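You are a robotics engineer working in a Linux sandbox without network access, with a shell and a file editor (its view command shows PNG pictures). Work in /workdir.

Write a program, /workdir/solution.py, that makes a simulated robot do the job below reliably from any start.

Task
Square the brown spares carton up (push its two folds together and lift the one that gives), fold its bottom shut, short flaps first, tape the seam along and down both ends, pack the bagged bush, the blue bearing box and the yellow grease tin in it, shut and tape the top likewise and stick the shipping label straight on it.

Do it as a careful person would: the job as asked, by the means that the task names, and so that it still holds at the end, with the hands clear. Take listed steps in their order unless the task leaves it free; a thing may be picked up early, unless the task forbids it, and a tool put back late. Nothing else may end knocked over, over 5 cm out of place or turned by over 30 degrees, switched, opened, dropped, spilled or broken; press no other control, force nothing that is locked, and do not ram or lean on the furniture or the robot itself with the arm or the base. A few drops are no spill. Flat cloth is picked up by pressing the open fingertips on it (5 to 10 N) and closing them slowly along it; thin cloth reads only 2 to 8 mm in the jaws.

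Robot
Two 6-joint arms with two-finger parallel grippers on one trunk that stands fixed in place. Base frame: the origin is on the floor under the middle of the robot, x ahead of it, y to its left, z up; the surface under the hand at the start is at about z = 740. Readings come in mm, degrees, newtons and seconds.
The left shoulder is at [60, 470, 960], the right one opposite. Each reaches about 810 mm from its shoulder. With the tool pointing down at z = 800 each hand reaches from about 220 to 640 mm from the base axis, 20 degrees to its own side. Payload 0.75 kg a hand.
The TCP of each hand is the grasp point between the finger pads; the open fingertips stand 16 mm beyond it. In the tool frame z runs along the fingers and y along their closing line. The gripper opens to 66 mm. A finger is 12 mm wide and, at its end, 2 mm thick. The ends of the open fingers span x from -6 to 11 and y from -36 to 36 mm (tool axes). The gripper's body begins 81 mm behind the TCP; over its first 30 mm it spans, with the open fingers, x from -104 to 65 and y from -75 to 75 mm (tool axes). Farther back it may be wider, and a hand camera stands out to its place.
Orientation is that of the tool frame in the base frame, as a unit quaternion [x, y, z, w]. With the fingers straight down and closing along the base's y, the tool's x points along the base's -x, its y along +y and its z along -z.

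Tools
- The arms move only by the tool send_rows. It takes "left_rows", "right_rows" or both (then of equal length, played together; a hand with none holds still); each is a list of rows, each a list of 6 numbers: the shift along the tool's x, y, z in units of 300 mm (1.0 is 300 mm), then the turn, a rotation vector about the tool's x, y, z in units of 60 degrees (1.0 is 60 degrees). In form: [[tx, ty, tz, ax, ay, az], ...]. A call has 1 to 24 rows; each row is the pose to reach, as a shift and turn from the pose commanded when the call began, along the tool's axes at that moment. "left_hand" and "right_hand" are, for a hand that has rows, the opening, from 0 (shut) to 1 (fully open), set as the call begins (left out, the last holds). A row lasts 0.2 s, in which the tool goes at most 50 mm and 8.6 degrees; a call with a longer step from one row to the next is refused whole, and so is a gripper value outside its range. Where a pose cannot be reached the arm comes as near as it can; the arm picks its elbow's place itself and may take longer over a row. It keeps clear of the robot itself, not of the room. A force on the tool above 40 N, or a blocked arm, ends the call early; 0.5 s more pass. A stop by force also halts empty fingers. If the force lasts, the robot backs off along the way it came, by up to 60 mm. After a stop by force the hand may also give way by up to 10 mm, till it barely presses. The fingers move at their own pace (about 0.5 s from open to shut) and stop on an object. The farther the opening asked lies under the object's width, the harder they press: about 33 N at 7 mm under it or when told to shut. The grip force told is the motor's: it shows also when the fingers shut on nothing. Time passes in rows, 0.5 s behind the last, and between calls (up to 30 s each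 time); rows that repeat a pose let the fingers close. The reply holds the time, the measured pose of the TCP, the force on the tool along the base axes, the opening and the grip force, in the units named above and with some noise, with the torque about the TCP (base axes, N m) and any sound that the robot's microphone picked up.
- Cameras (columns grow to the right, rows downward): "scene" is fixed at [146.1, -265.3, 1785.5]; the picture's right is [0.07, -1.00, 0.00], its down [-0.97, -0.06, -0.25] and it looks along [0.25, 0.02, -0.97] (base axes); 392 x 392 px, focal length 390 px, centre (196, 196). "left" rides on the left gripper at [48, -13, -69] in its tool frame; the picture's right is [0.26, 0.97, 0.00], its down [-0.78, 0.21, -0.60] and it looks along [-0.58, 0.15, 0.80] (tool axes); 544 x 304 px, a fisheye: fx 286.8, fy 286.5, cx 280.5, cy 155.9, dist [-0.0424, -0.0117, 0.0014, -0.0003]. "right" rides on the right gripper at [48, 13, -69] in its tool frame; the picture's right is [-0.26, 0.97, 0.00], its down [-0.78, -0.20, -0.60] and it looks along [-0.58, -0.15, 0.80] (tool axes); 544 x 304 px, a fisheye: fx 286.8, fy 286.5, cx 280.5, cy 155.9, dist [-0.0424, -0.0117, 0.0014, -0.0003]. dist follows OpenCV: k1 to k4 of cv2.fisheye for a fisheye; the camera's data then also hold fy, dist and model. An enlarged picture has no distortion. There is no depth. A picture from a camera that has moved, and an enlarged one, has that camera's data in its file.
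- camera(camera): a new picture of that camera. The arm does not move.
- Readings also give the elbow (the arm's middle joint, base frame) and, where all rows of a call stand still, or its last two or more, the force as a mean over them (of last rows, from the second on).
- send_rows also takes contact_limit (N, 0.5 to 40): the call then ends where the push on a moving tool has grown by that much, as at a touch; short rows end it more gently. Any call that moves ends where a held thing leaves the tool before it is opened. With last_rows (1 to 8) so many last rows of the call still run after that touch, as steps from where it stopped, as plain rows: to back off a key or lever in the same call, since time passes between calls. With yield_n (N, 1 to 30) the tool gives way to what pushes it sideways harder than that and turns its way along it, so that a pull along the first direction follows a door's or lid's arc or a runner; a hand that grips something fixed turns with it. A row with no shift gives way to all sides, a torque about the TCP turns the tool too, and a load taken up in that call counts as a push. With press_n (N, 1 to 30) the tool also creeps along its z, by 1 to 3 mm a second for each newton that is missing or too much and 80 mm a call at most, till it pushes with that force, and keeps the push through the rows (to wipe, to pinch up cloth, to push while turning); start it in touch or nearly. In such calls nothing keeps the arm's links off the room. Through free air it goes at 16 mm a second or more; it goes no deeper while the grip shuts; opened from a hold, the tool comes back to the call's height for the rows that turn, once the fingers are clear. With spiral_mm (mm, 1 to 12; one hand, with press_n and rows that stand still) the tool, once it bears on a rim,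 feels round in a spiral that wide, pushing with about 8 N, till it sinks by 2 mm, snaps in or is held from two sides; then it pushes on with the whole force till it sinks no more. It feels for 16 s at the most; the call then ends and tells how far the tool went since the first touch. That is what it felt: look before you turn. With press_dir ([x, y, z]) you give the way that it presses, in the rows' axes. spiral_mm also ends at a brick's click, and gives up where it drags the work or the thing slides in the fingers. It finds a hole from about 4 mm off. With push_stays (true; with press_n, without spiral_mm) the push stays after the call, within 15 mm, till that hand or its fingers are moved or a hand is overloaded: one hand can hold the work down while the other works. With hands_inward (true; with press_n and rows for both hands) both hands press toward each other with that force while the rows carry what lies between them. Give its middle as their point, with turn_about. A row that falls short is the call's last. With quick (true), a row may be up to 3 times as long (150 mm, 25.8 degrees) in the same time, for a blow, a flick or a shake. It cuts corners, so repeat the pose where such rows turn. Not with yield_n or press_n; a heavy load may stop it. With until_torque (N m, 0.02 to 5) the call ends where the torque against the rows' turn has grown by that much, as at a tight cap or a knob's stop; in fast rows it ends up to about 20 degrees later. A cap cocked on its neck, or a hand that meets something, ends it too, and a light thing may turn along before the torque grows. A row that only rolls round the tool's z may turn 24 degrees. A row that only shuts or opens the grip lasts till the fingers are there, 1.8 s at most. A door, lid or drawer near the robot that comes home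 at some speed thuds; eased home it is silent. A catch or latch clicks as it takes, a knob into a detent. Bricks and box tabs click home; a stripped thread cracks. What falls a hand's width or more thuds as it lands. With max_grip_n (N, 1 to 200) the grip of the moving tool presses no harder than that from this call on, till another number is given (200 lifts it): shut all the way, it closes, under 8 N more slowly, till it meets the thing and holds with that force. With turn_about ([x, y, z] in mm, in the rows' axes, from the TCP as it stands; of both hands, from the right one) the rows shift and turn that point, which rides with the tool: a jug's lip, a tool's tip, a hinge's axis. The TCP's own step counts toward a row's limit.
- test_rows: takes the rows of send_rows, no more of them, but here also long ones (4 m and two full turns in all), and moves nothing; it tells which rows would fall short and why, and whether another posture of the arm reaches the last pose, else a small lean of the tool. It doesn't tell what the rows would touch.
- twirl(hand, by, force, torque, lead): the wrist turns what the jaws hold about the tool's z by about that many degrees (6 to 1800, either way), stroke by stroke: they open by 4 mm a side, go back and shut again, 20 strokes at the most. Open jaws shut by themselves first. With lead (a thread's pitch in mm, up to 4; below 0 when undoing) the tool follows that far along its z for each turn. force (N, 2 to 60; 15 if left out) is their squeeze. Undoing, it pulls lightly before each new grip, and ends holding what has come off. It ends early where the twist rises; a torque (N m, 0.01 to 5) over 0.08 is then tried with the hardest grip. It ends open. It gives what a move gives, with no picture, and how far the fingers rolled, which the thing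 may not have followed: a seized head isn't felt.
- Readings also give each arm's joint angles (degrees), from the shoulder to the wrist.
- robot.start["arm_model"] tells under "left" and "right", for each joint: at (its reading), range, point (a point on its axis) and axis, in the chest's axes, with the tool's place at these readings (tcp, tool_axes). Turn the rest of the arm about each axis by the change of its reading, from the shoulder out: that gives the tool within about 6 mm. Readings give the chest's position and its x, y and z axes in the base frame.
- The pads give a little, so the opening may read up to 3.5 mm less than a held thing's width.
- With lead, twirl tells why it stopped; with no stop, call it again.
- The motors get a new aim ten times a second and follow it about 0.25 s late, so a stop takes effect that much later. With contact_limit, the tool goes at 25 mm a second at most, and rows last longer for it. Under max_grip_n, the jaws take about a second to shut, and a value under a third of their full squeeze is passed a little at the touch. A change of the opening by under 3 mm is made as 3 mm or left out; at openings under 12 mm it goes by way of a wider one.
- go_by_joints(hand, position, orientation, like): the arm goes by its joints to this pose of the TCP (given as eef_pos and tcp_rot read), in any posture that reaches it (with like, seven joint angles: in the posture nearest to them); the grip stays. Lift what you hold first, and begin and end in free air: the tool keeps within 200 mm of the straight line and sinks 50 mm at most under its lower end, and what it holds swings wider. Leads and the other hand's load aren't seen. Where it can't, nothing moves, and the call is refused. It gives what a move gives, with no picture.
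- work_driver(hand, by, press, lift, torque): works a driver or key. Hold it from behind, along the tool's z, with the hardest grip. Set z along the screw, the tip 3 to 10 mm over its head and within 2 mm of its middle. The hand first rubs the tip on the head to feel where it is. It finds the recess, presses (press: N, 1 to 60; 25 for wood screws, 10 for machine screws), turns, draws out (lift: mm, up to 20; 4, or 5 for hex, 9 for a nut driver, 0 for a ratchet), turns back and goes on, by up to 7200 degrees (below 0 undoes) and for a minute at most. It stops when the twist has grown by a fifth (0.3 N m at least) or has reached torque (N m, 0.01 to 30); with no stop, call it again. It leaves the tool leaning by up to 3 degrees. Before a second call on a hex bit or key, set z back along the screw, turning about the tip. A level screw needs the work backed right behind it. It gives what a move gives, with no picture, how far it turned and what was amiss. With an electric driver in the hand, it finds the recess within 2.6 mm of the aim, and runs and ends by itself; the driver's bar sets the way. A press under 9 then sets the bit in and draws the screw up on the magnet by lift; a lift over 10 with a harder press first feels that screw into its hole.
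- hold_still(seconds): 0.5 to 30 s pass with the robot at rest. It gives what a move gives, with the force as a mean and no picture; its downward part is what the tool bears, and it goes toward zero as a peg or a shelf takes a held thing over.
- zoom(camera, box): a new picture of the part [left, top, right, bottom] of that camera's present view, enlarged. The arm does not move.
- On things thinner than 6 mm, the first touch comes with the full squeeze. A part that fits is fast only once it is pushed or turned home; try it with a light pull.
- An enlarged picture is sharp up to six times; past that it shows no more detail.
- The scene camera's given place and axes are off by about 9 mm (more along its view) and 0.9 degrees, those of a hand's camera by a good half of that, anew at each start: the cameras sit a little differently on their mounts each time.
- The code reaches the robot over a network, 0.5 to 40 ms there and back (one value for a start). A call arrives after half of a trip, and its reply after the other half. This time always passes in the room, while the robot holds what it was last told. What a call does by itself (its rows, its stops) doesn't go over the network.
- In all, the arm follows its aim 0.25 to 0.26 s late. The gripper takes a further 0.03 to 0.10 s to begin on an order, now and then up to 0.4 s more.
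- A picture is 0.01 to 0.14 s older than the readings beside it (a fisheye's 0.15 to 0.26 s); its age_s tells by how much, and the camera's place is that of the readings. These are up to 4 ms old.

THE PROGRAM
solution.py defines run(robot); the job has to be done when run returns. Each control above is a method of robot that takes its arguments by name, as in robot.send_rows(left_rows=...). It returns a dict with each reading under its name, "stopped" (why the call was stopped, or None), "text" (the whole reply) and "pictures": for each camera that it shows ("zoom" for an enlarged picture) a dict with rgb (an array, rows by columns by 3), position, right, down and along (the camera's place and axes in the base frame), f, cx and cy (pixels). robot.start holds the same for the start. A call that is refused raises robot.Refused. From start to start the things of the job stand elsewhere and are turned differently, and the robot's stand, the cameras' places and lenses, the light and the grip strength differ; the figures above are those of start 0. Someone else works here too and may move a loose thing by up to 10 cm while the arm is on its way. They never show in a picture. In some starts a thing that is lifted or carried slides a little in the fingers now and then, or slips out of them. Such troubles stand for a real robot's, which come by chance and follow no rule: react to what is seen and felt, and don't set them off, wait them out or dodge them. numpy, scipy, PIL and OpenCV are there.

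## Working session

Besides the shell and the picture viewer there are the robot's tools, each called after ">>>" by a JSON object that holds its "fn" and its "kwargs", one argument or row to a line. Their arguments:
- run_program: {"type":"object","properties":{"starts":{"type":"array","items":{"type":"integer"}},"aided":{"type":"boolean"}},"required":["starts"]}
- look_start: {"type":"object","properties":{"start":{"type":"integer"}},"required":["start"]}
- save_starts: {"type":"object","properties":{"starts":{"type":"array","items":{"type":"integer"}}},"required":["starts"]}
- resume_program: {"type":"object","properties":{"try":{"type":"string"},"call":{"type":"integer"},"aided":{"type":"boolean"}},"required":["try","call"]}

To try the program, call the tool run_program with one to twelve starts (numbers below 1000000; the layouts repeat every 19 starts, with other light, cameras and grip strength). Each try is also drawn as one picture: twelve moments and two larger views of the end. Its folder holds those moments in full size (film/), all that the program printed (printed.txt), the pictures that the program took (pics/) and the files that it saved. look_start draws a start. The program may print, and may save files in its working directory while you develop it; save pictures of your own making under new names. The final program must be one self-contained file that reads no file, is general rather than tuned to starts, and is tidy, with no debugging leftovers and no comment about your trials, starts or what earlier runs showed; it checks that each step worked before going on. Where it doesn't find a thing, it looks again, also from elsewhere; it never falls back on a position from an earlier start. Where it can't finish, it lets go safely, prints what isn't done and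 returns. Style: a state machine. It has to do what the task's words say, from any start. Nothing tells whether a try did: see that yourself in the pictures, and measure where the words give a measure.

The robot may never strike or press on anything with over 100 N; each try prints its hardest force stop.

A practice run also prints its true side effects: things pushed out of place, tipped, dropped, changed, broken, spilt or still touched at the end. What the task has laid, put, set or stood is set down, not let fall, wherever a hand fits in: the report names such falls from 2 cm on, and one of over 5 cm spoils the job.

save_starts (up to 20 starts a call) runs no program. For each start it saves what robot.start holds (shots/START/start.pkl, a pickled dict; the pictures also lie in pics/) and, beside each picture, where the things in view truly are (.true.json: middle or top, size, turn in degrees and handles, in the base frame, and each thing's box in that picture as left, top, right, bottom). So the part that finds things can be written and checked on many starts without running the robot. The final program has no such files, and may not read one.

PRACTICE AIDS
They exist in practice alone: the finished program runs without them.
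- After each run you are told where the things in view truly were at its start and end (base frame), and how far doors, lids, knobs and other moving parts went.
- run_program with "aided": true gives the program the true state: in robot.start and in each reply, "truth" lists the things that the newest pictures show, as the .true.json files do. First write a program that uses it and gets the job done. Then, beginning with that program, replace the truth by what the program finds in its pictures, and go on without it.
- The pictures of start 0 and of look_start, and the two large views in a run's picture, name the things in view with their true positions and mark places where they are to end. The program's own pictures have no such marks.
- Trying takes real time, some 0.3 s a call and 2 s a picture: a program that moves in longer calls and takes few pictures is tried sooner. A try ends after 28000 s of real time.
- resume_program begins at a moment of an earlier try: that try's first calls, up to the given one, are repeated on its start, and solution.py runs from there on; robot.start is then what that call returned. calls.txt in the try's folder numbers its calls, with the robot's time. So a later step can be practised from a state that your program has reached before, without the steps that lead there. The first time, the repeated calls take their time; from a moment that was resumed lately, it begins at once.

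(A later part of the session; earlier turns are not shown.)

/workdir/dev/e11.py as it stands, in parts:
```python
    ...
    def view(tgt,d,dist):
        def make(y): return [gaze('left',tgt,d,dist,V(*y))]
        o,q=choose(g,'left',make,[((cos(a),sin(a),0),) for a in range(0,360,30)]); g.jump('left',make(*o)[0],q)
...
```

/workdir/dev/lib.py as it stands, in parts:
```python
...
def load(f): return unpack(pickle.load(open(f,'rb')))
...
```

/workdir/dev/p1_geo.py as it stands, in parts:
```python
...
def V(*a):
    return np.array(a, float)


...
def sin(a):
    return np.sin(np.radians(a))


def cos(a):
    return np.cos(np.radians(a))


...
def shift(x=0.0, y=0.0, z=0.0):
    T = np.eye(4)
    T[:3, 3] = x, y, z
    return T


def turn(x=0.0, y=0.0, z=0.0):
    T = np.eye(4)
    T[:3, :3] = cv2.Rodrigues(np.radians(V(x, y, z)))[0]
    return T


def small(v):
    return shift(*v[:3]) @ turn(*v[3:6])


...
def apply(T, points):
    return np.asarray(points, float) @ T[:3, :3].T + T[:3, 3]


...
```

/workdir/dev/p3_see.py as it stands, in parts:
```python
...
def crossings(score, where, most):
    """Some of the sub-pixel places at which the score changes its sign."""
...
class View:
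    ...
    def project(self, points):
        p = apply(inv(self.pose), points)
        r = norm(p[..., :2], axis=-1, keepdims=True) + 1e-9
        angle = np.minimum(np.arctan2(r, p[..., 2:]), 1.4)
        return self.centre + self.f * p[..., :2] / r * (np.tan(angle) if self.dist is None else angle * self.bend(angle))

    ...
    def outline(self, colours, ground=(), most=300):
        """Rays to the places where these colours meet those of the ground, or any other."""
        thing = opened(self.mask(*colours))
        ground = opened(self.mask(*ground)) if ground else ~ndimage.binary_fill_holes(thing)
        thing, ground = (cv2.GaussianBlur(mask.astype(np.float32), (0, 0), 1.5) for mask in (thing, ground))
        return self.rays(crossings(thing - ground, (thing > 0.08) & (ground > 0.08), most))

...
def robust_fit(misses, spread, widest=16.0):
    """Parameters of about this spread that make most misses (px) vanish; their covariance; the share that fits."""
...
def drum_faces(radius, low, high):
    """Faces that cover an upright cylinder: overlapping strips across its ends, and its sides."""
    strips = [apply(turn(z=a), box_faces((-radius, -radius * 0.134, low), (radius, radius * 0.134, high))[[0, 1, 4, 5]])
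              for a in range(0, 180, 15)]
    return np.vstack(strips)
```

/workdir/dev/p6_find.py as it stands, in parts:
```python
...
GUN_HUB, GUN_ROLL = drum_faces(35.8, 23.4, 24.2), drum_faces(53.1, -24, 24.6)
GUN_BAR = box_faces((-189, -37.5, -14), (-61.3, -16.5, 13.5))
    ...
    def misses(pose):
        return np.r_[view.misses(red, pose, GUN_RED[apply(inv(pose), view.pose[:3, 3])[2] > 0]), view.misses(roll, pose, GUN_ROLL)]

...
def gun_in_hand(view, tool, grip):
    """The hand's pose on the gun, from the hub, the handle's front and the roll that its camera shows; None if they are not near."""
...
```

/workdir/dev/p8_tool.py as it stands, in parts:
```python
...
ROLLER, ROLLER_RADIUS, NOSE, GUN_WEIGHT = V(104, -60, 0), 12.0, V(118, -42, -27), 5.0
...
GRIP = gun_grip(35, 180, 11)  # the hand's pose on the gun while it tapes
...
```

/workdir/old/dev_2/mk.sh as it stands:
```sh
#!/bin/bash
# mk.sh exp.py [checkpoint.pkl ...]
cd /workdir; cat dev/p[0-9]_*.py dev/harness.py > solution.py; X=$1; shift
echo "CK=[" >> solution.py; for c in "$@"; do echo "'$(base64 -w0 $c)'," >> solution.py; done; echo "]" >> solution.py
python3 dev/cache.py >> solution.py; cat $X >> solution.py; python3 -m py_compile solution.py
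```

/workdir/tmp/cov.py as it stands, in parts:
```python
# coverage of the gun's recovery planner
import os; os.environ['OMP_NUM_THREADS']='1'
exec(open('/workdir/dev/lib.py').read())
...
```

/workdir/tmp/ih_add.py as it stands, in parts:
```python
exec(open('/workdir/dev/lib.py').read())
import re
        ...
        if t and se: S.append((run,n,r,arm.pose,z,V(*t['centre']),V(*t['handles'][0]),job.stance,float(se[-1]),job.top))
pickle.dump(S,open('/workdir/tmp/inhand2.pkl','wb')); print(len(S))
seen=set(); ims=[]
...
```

View /workdir/tmp/a.png

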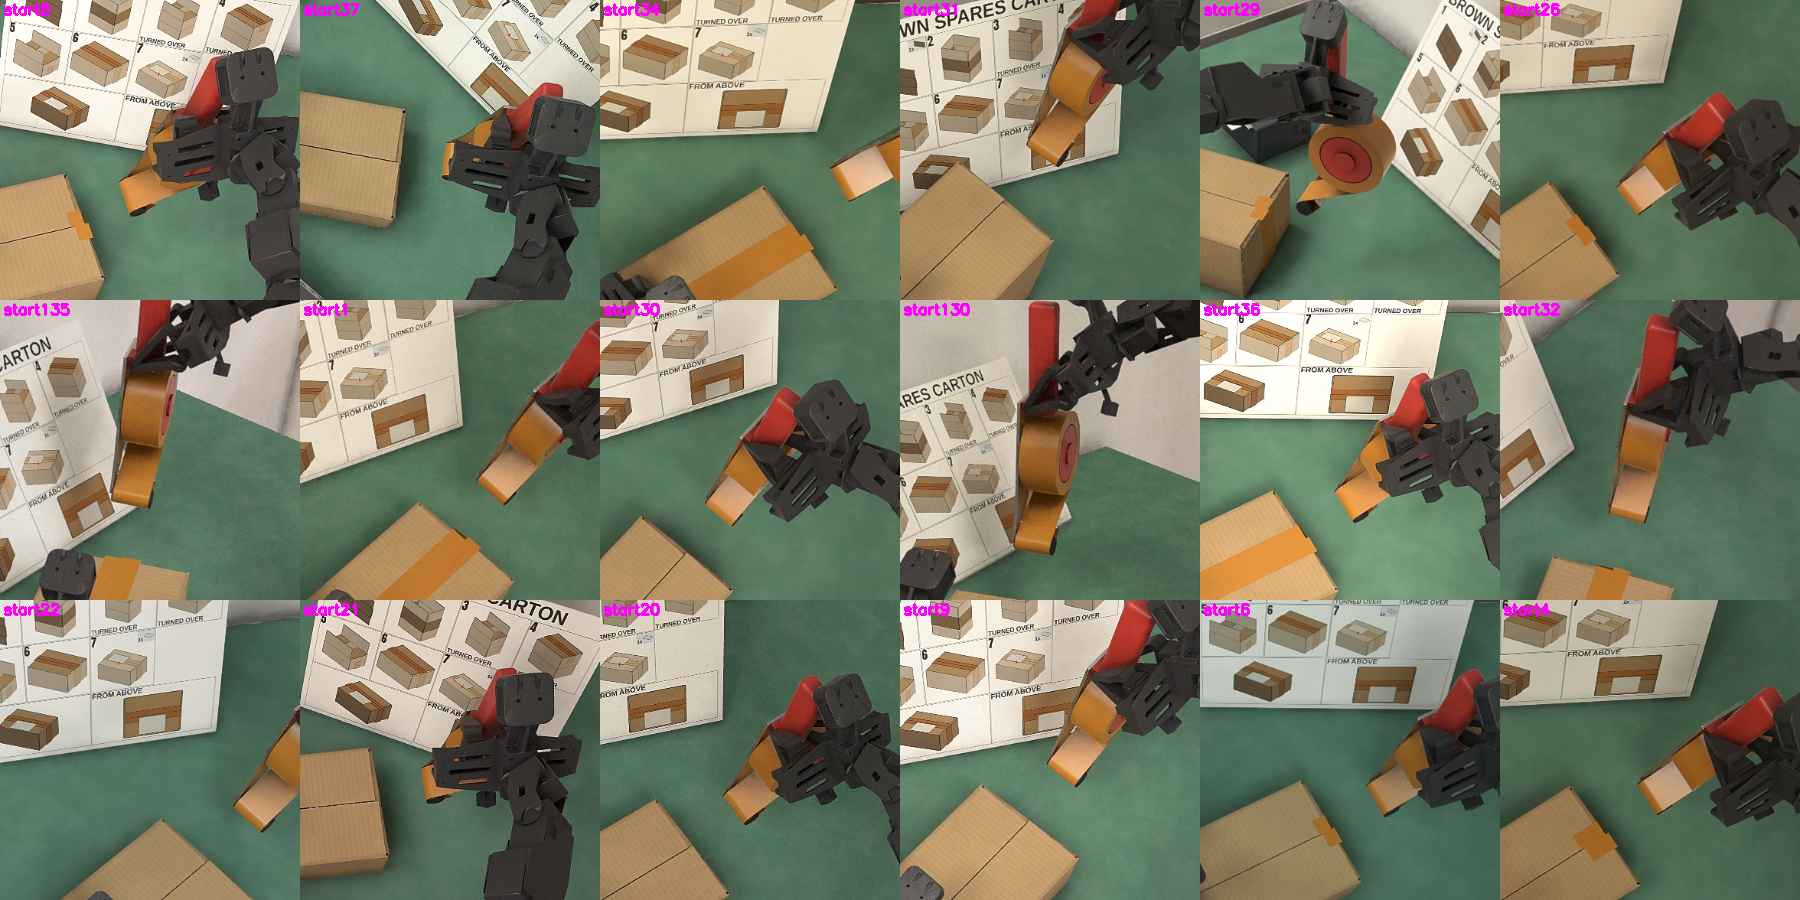

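```bash
cd /workdir && sed -n 130,215p dev/p3_see.py | grep -n -A16 -E "^def (robust_fit|outside|drum_faces|box_faces)" | cut -d- -f2- | cut -c1-170 | head -70; grep -n -A10 -E "^def (robust_fit|outside|drum_faces|box_faces)" dev/p1_geo.py | cut -c1-170
```

```text
11:def outside(rays, quads):
    """Angle by which each ray from the origin misses the union of the quads; below 0 inside."""
    normals = np.cross(quads, np.roll(quads, -1, 1))
    normals /= norm(normals, axis=2, keepdims=True) + 1e-12
    middle = quads.mean(1)
    middle /= norm(middle, axis=1, keepdims=True)
    normals *= -np.sign(np.einsum('qed,qd->qe', normals, middle))[..., None]
    by_edges = (rays @ normals.reshape(-1, 3).T).reshape(len(rays), len(quads), 4).max(2)
    spread = np.arccos(np.einsum('qed,qd->qe', quads / norm(quads, axis=2, keepdims=True), middle).min(1).clip(-1, 1))
    return np.maximum(by_edges, np.arccos((rays @ middle.T).clip(-1, 1)) - spread).min(1)


def slopes(function, x, step=1e-3):
    value = function(x)
    return value, np.column_stack([(function(x + d) - value) / step for d in step * np.eye(len(x))])


28:def robust_fit(misses, spread, widest=16.0):
    """Parameters of about this spread that make most misses (px) vanish; their covariance; the share that fits."""
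    x, spread = np.zeros(len(spread)), np.asarray(spread, float)
    for scale in np.geomspace(widest, 0.5, 6):
        for _ in range(6):
            e, J = slopes(lambda v: misses(v * spread), x)
            weight = 60 / max(len(e), 1) / (scale ** 2 + e ** 2)
            H = J.T @ (J * weight[:, None]) + np.eye(len(x))
            change = np.linalg.solve(H, J.T @ (weight * e) + x)
            x = x - change
            if np.abs(J @ change).max(initial=0) < 0.15 * scale:
                break
    return x * spread, inv(H) * np.outer(spread, spread), np.sum(np.abs(e) < 1.2) / max(len(e), 1)


# ---------------------------------------------------------------- the carton's shape

-
76:def box_faces(low, high):
    """The six faces of a box between two corners."""
    corners = V(*itertools.product(*zip(low, high)))
    return corners[[[0, 1, 3, 2], [4, 5, 7, 6], [0, 1, 5, 4], [2, 3, 7, 6], [0, 2, 6, 4], [1, 3, 7, 5]]]


82:def drum_faces(radius, low, high):
    """Faces that cover an upright cylinder: overlapping strips across its ends, and its sides."""
    strips = [apply(turn(z=a), box_faces((-radius, -radius * 0.134, low), (radius, radius * 0.134, high))[[0, 1, 4, 5]])
              for a in range(0, 180, 15)]
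    return np.vstack(strips)
```

```bash
cd /workdir && cat > tmp/ih2.py <<'E'
import os; os.environ['OMP_NUM_THREADS']='1'
exec(open('/workdir/dev/lib.py').read())
S=pickle.load(open('/workdir/tmp/inhand2.pkl','rb'))
def err(s,grip):
    G=s[3]@inv(grip); a=apply(inv(G),s[5])-V(-38,-10,0); b=apply(inv(G),s[6])-V(-131.4,-27,0)
    return a+(a-b)*1.5
def total(s,grip): return -err(s,grip)[2]+s[8]
NOSE_SHAPE=np.vstack([apply(shift(*ROLLER),drum_faces(12.3,-24,24)),V([[[20,-49,-24],[104,-47.7,-24],[104,-47.7,24],[20,-49,24]]])[0]])
def drawz(s,g,rays=()):
    v=load(s[4]); G=s[3]@inv(g); c=v.project(apply(G,V(80,-45,0))); n=v.rgb.shape[0]
    yy,xx=np.mgrid[0:n:1.,0:n:1.]; R=v.rays(np.dstack([xx,yy]).reshape(-1,2)+.5)
    im=cv2.resize(v.rgb[:,:,::-1],None,fx=2,fy=2)
    m=v.misses(R,G,NOSE_SHAPE).reshape(n,n)
    for p in crossings(m,np.abs(m)<5,5000): im[min(int(p[1]*2),2*n-1),min(int(p[0]*2),2*n-1)]=(255,255,0)
    for p in v.project(apply(v.pose,np.reshape(rays,(-1,3))*100)): cv2.circle(im,(int(p[0]*2),int(p[1]*2)),1,(0,0,255),-1)
    im=cv2.getRectSubPix(im,(300,300),tuple(2*c)); cv2.putText(im,'%s %d %.0f'%(s[0][-7:],s[1],total(s,g)),(3,14),0,0.5,(255,0,255),2); return im
def mont(ims,cols=6):
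    ims=ims+[ims[0]*0]*(-len(ims)%cols); cv2.imwrite('/workdir/tmp/a.png',np.vstack([np.hstack(ims[i:i+cols]) for i in range(0,len(ims),cols)]))
E
cat > tmp/t5.py <<'E'
exec(open('/workdir/tmp/ih2.py').read())
def fit(view,scene,tool,grip):
    outlines = ((view,view.outline(['red'], most=3000), GUN_HUB, 100,45), (view,view.outline(['red'], ['tape', 'card'], 3000), GUN_BAR, 40,45),
                (view,view.outline(['tape', 'card'], ['mat', 'pale'], 3000), GUN_ROLL, 100,45))
    parts = [(v,rays[np.abs(v.misses(rays, tool @ inv(grip), shape)) < w][:most], shape) for v,rays, shape, most,w in outlines]
    if sum(len(rays) for _,rays, _ in parts) < 60: return None,None,None
    change, _, share = robust_fit(lambda v: np.concatenate([view.misses(rays, tool @ small(v) @ inv(grip), shape) for view,rays, shape in parts]),(4, 2.5, 3, 0.5, 5, 0.5), 30)
    g1=grip @ inv(small(change))
    if share<0.25: return None,None,None
    rays=scene.outline(['tape','card'],['mat','pale'],3000); to=apply(inv(scene.pose)@tool@inv(g1),V(95,-55,0))
    rays=rays[norm(np.cross(rays,to),axis=1)<45][:150]
    if len(rays)<20: return g1,g1,(rays,0,0)
    ch,cov,sh=robust_fit(lambda v: scene.misses(rays,tool@turn(y=v[0])@inv(g1)@shift(v[1],v[2]),NOSE_SHAPE)-v[3],(2,2.5,2.5,0.7),16)
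    return g1,g1@turn(y=-ch[0]),(rays,sh,ch)
def one(i):
    s=S[i]; return fit(load(s[2]),load(s[4]),s[3],GRIP)
from multiprocessing import Pool
with Pool(2) as p: R=p.map(one,range(len(S)))
ok=[(s,r) for s,r in zip(S,R) if r[0] is not None]
A=V(*[(total(s,r[0]),total(s,r[1]),r[2][1]) for s,r in ok]); print(len(ok),A.mean(0),A.std(0)); print(np.sort(A[:,0]).round()); print(np.sort(A[:,1]).round()); print(np.sort(A[:,2]*10).round())
o=np.argsort(-np.abs(A[:,1]-np.median(A[:,1])))
mont([drawz(ok[i][0],ok[i][1][1],ok[i][1][2][0]) for i in list(o[:12])+list(o[20::10][:6])])
E
time python3 tmp/t5.py
```

```text
84 [-2.2 -1.2  0.6] [4.  3.9 0.2]
[-20. -12. -10. -10.  -9.  -8.  -8.  -6.  -6.  -6.  -5.  -5.  -5.  -5.  -5.  -5.  -5.  -5.  -5.  -4.  -4.  -4.  -4.  -4.  -4.  -4.  -4.  -4.  -4.  -4.  -3.  -3.  -3.  -3.  -3.  -3.  -3.  -3.  -2.
  -2.  -2.  -2.  -2.  -2.  -2.  -2.  -2.  -2.  -2.  -2.  -1.  -1.  -1.  -1.  -0.  -0.  -0.  -0.  -0.  -0.  -0.  -0.  -0.   0.   0.   0.   0.   1.   1.   1.   1.   1.   2.   2.   2.   3.   3.   4.
   4.   4.   4.   4.   6.   6.]
[-15.  -9.  -9.  -8.  -6.  -6.  -6.  -6.  -5.  -5.  -5.  -5.  -5.  -5.  -4.  -4.  -4.  -4.  -4.  -4.  -4.  -4.  -4.  -3.  -3.  -3.  -3.  -3.  -3.  -3.  -3.  -2.  -2.  -2.  -2.  -2.  -2.  -2.  -2.
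  -2.  -1.  -1.  -1.  -1.  -1.  -1.  -1.  -1.  -0.  -0.  -0.  -0.  -0.  -0.  -0.  -0.  -0.   0.   0.   1.   1.   1.   1.   1.   1.   1.   1.   1.   1.   1.   2.   2.   2.   2.   3.   3.   4.   4.
   5.   6.   6.   8.   9.  11.]
[ 2.  3.  3.  3.  3.  3.  3.  3.  3.  3.  4.  4.  4.  4.  4.  5.  5.  5.  5.  5.  5.  5.  5.  5.  5.  5.  5.  5.  5.  5.  5.  5.  5.  5.  5.  5.  5.  5.  6.  6.  6.  6.  6.  6.  6.  6.  6.  6.  6.
  6.  7.  7.  7.  7.  7.  7.  7.  7.  7.  7.  8.  8.  8.  8.  8.  8.  8.  8.  8.  8.  8.  8.  9.  9.  9.  9.  9.  9.  9.  9.  9.  9.  9. 10.]
real	0m23.860s
user	0m32.444s
sys	0m2.149s
```

View /workdir/tmp/a.png

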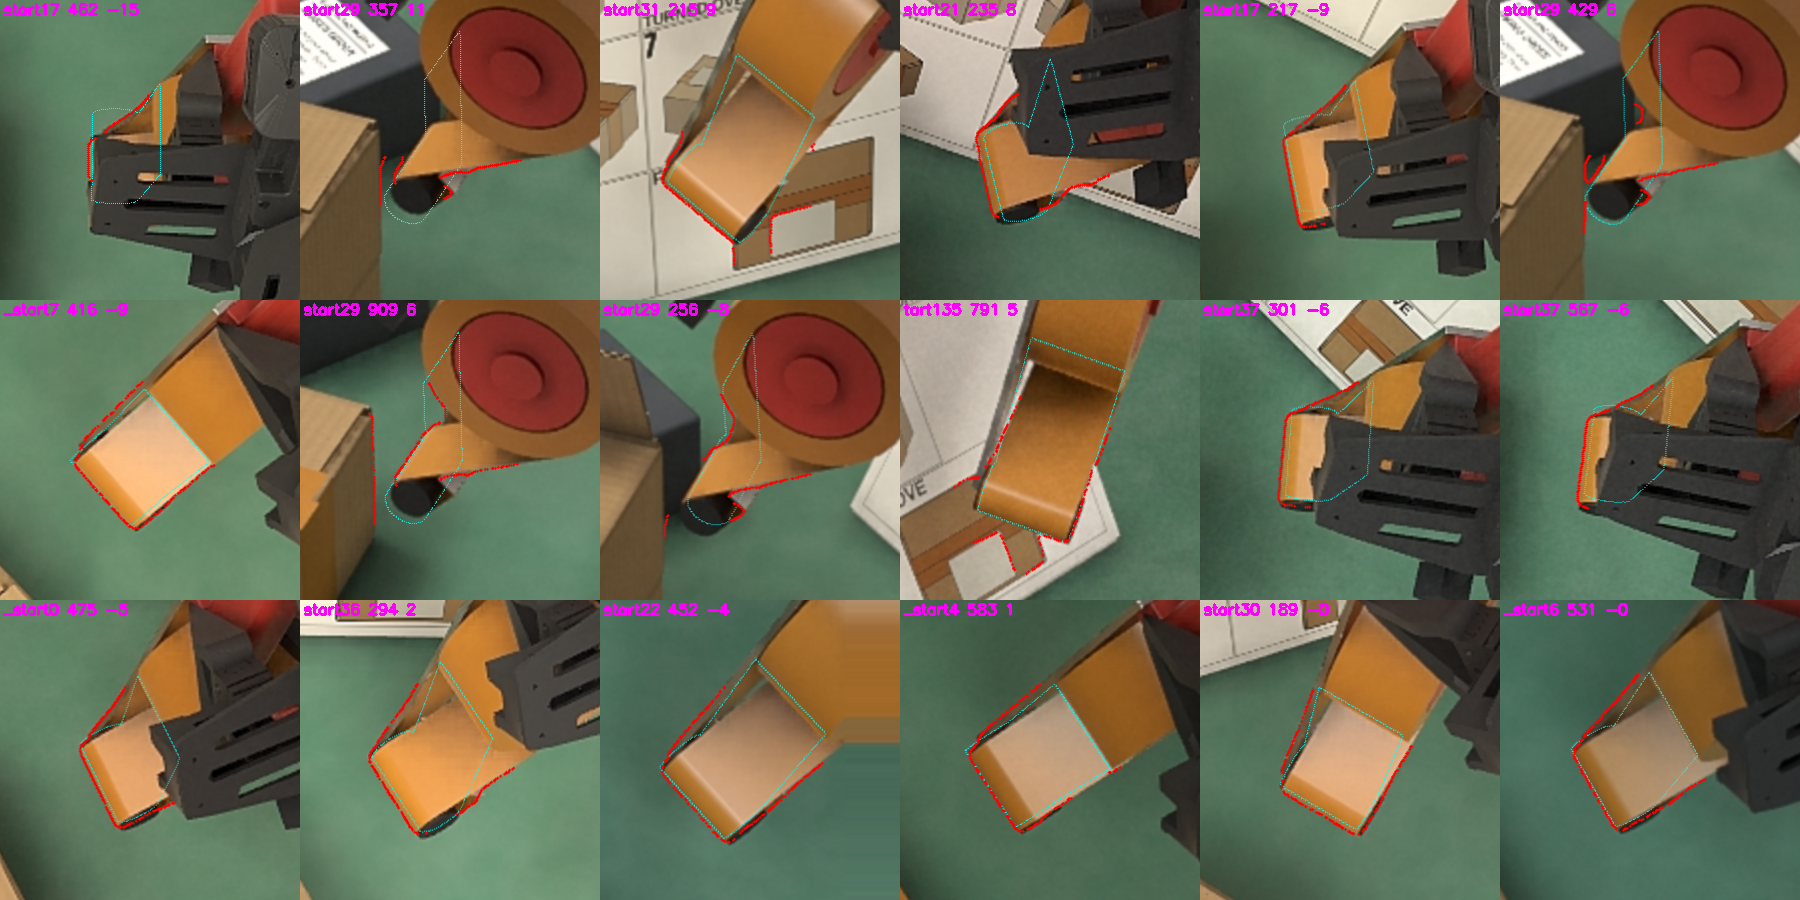

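```bash
cd /workdir && cat > tmp/t5.py <<'E'
exec(open('/workdir/tmp/ih2.py').read())
from multiprocessing import Pool
if not os.path.exists('tmp/g1.pkl'):
    def first(i): s=S[i]; return gun_in_hand(load(s[2]),s[3],GRIP)
    with Pool(2) as p: pickle.dump(p.map(first,range(len(S))),open('tmp/g1.pkl','wb'))
G1=pickle.load(open('tmp/g1.pkl','rb'))
def band(points,lo,hi): return V(*([[*a,lo],[*b,lo],[*b,hi],[*a,hi]] for a,b in zip(points,points[1:])))
def shape(lo,hi): return band([(48,22)]+[(104+12.5*cos(a),-60+12.5*sin(a)) for a in (205,235,265,295)],lo,hi)
def fit(i,lo,hi,reach,cols):
    s=S[i]; g1=G1[i]; scene=load(s[4]); tool=s[3]; sh=shape(lo,hi)
    rays=scene.outline(cols,['mat','pale'],3000); to=apply(inv(scene.pose)@tool@inv(g1),V(90,-55,0))
    rays=rays[norm(np.cross(rays,to),axis=1)<reach][:150]
    if len(rays)<20: return g1,rays,0,V(0,0,0,0),9
    ch,cov,share=robust_fit(lambda v: scene.misses(rays,tool@turn(y=v[0])@inv(g1)@shift(v[1],v[2]),sh)-v[3],(2,2.5,2.5,0.7),16)
    return g1@turn(y=-ch[0]),rays,share,ch,cov[0,0]**.5
for terms in eval(sys.argv[1]):
    with Pool(2) as p: R=p.starmap(fit,[(i,*terms) for i in range(len(S))])
    A=V(*[(total(s,g),total(s,r[0]),r[2],*r[3]) for s,g,r in zip(S,G1,R)]); print(terms,A.mean(0),A.std(0)); print(np.sort(A[:,1]).round()[[0,1,2,3,4,8,20,42,63,-9,-5,-4,-3,-2,-1]])
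NOSE_SHAPE=shape(*terms[:2])
o=np.argsort(-np.abs(A[:,1]-np.median(A[:,1])))
mont([drawz(S[i],R[i][0],R[i][1]) for i in list(o[:9])+list(o[20::20][:3])])
E
time python3 tmp/t5.py "[(-24,24,45,['tape','card']),(-28,24,45,['tape','card']),(-28,24,60,['tape','card']),(-24,24,45,['tape']),(-27,24,50,['tape','card'])]"
```

```text
(-24, 24, 45, ['tape', 'card']) [-2.2 -0.2  0.6  0.7 -0.5  0.1  1.9] [4.  3.6 0.2 1.4 1.6 2.3 1. ]
[-12.  -8.  -8.  -7.  -7.  -5.  -2.   0.   2.   4.   5.   5.   6.   7.  13.]
(-28, 24, 45, ['tape', 'card']) [-2.2  1.5  0.7  1.2  0.1 -0.7  1. ] [4.  3.4 0.1 1.4 1.7 1.9 0.8]
[-8. -6. -4. -4. -4. -2. -1.  2.  4.  5.  6.  7.  8.  9. 13.]
(-28, 24, 60, ['tape', 'card']) [-2.2  1.2  0.6  1.1  0.1 -0.7  1.1] [4.  4.3 0.2 1.6 1.8 2.  0.9]
[-15. -12.  -9.  -6.  -5.  -4.  -1.   2.   4.   6.   7.   8.   8.   8.  14.]
(-24, 24, 45, ['tape']) [-2.2 -0.2  0.9  0.6  0.4 -0.1  0.8] [4.  4.8 0.2 2.  1.2 1.6 1.1]
[-15. -15. -14. -12. -11.  -7.  -2.   1.   3.   4.   5.   5.   6.   7.  10.]
(-27, 24, 50, ['tape', 'card']) [-2.2  1.   0.6  1.1  0.  -0.6  1.2] [4.  3.8 0.2 1.4 1.8 2.  0.9]
[-11.  -8.  -7.  -5.  -5.  -4.  -1.   1.   3.   5.   7.   7.   8.   9.  14.]
real	0m18.346s
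user	0m30.800s
sys	0m2.138s
```

View /workdir/tmp/a.png

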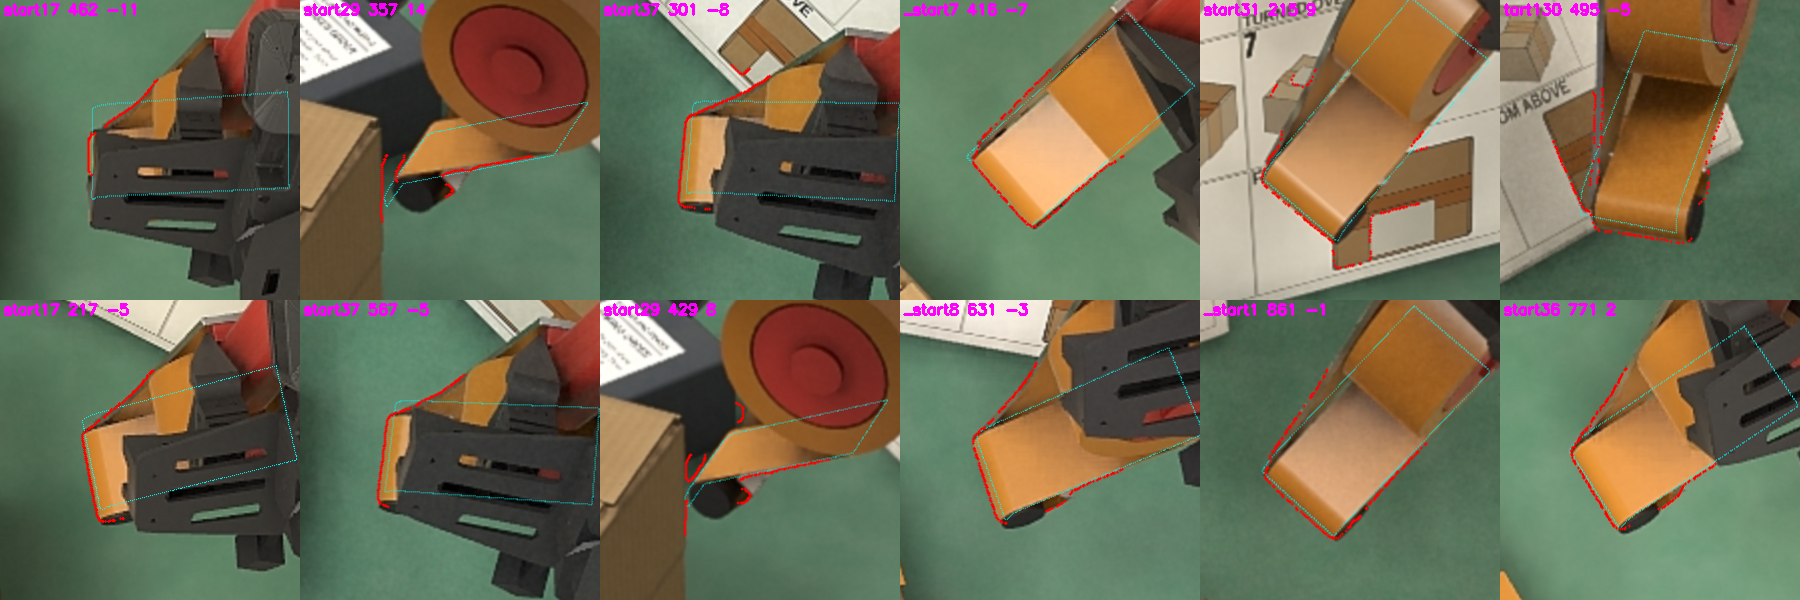

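```bash
cd /workdir && cat tmp/x5.py | cut -c1-200; grep -E "SWIV|mode|INHAND|gun in hand" runs/092_start34/log.txt runs/092_start8/log.txt runs/092_start1/log.txt | sed -e 's/  */ /g' -e 's/runs.092_//' -e 's/.log.txt//' | cut -c1-150 | head -40
```

```text
def sw(g,tag):
    G=g.pose('right')@inv(GRIP); g.look(G[:3,3],400)
    for t in g.robot.fresh:
        if 'gun' in t['name']:
            a=apply(inv(G),V(*t['centre']))-V(-38,-10,0); b=apply(inv(G),V(*t['handles'][0]))-V(-131.4,-27,0)
            return '%s %.0f'%(tag,np.degrees(np.arctan2(b[2]-a[2],93.4)))
    return tag+' ?'
NOSE=V(118,-42,-27)
def pitched(gun,a): return gun@shift(*NOSE)@turn(y=a)@shift(*-NOSE)
def trial(job):
    g=job.rig; arm=g.arm['right']; stance=level(365,-185,TABLE,30)
    if not job.plan_taping(job.gun,stance):
        job.move_gun(level(460,-640,GUN_LEVEL,10))
    for variant in (0,35,50,0,35,50):
        job.locate_gun(); gun=job.gun
        lean,via,above=job.plan_taping(gun,stance,-30)
        travel(g,'right',above,job.blocks()+job.carton())
        close_on_handle(g,gun_approach(gun)); out=[sw(g,'shut')]
        end=stroke_way(stance,TALL,lean)[0]
        if variant==0:
            way=[shift(z=30)@gun@GRIP]+gun_transit(gun,end,*via); steps=[8]+[25]*6
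        else:
            swing=(bearing(end[:3,1])-bearing(gun[:3,1]))%360
            way=[pitched(gun,a)@GRIP for a in np.linspace(0,variant,4)[1:]]; way+=[shift(z=50)@way[-1]]
            for t in np.linspace(0,1,4):
                T=turn(z=heading(gun)+swing*t)@turn(y=variant+(variant>35)*20*t)@GRIP; T[:3,3]=via[0],via[1],max(via[2],1000); way.append(T)
            way.append(end); steps=[12]*4+[25]*6
            if follow(arm,way,arm.goal) is None: say('no way',variant,why(arm,way,[])); g.move({'right':gun_approach(gun)[::-1]},grip={'right':45},step=10); continue
        for T,s in zip(way,steps):
            g.move({'right':T},step=s,swing=5.5,push={'right':gun_push(T@inv(GRIP),GRIP)}); out.append(sw(g,''))
        say('VARIANT',variant,*out,g.reading['right_grasp_force'])
        g.move({'right':way[::-1]},step=25,swing=5.5,push={'right':gun_push(gun,GRIP)})
        if variant==0: release_gun(g,gun)
        else:
            g.move({'right':shift(z=3)@gun@GRIP},step=8,push={'right':NO_PUSH})
            g.move({'right':[g.aim('right')]*3+gun_approach(gun)[1::-1]},step=20,grip={'right':45})
Job.make_room=trial
```

```bash
cd /workdir; ls; wc -l dev/p*.py; cat dev/mk.sh
```

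```text
__pycache__
dev
old
pics
runs
shots
solution.py
start0
tmp
    94 dev/p1_geo.py
   270 dev/p2_arm.py
   215 dev/p3_see.py
   177 dev/p4_plan.py
   127 dev/p5_cal.py
   227 dev/p6_find.py
   468 dev/p7_act.py
   438 dev/p8_tool.py
   607 dev/p9_job.py
  2623 total
#!/bin/bash
# mk.sh ['python lines'] [checkpoint.pkl ...]
cd /workdir; cat dev/p[0-9]_*.py dev/harness.py > solution.py
X="$1"; shift
echo "CK=[" >> solution.py; for f in "$@"; do echo "'$(base64 -w0 $f)'," >> solution.py; done; echo "]" >> solution.py
python3 dev/cache.py >> solution.py; if [ -f "$X" ]; then cat "$X"; else echo "$X"; fi >> solution.py; python3 -m py_compile solution.py
```

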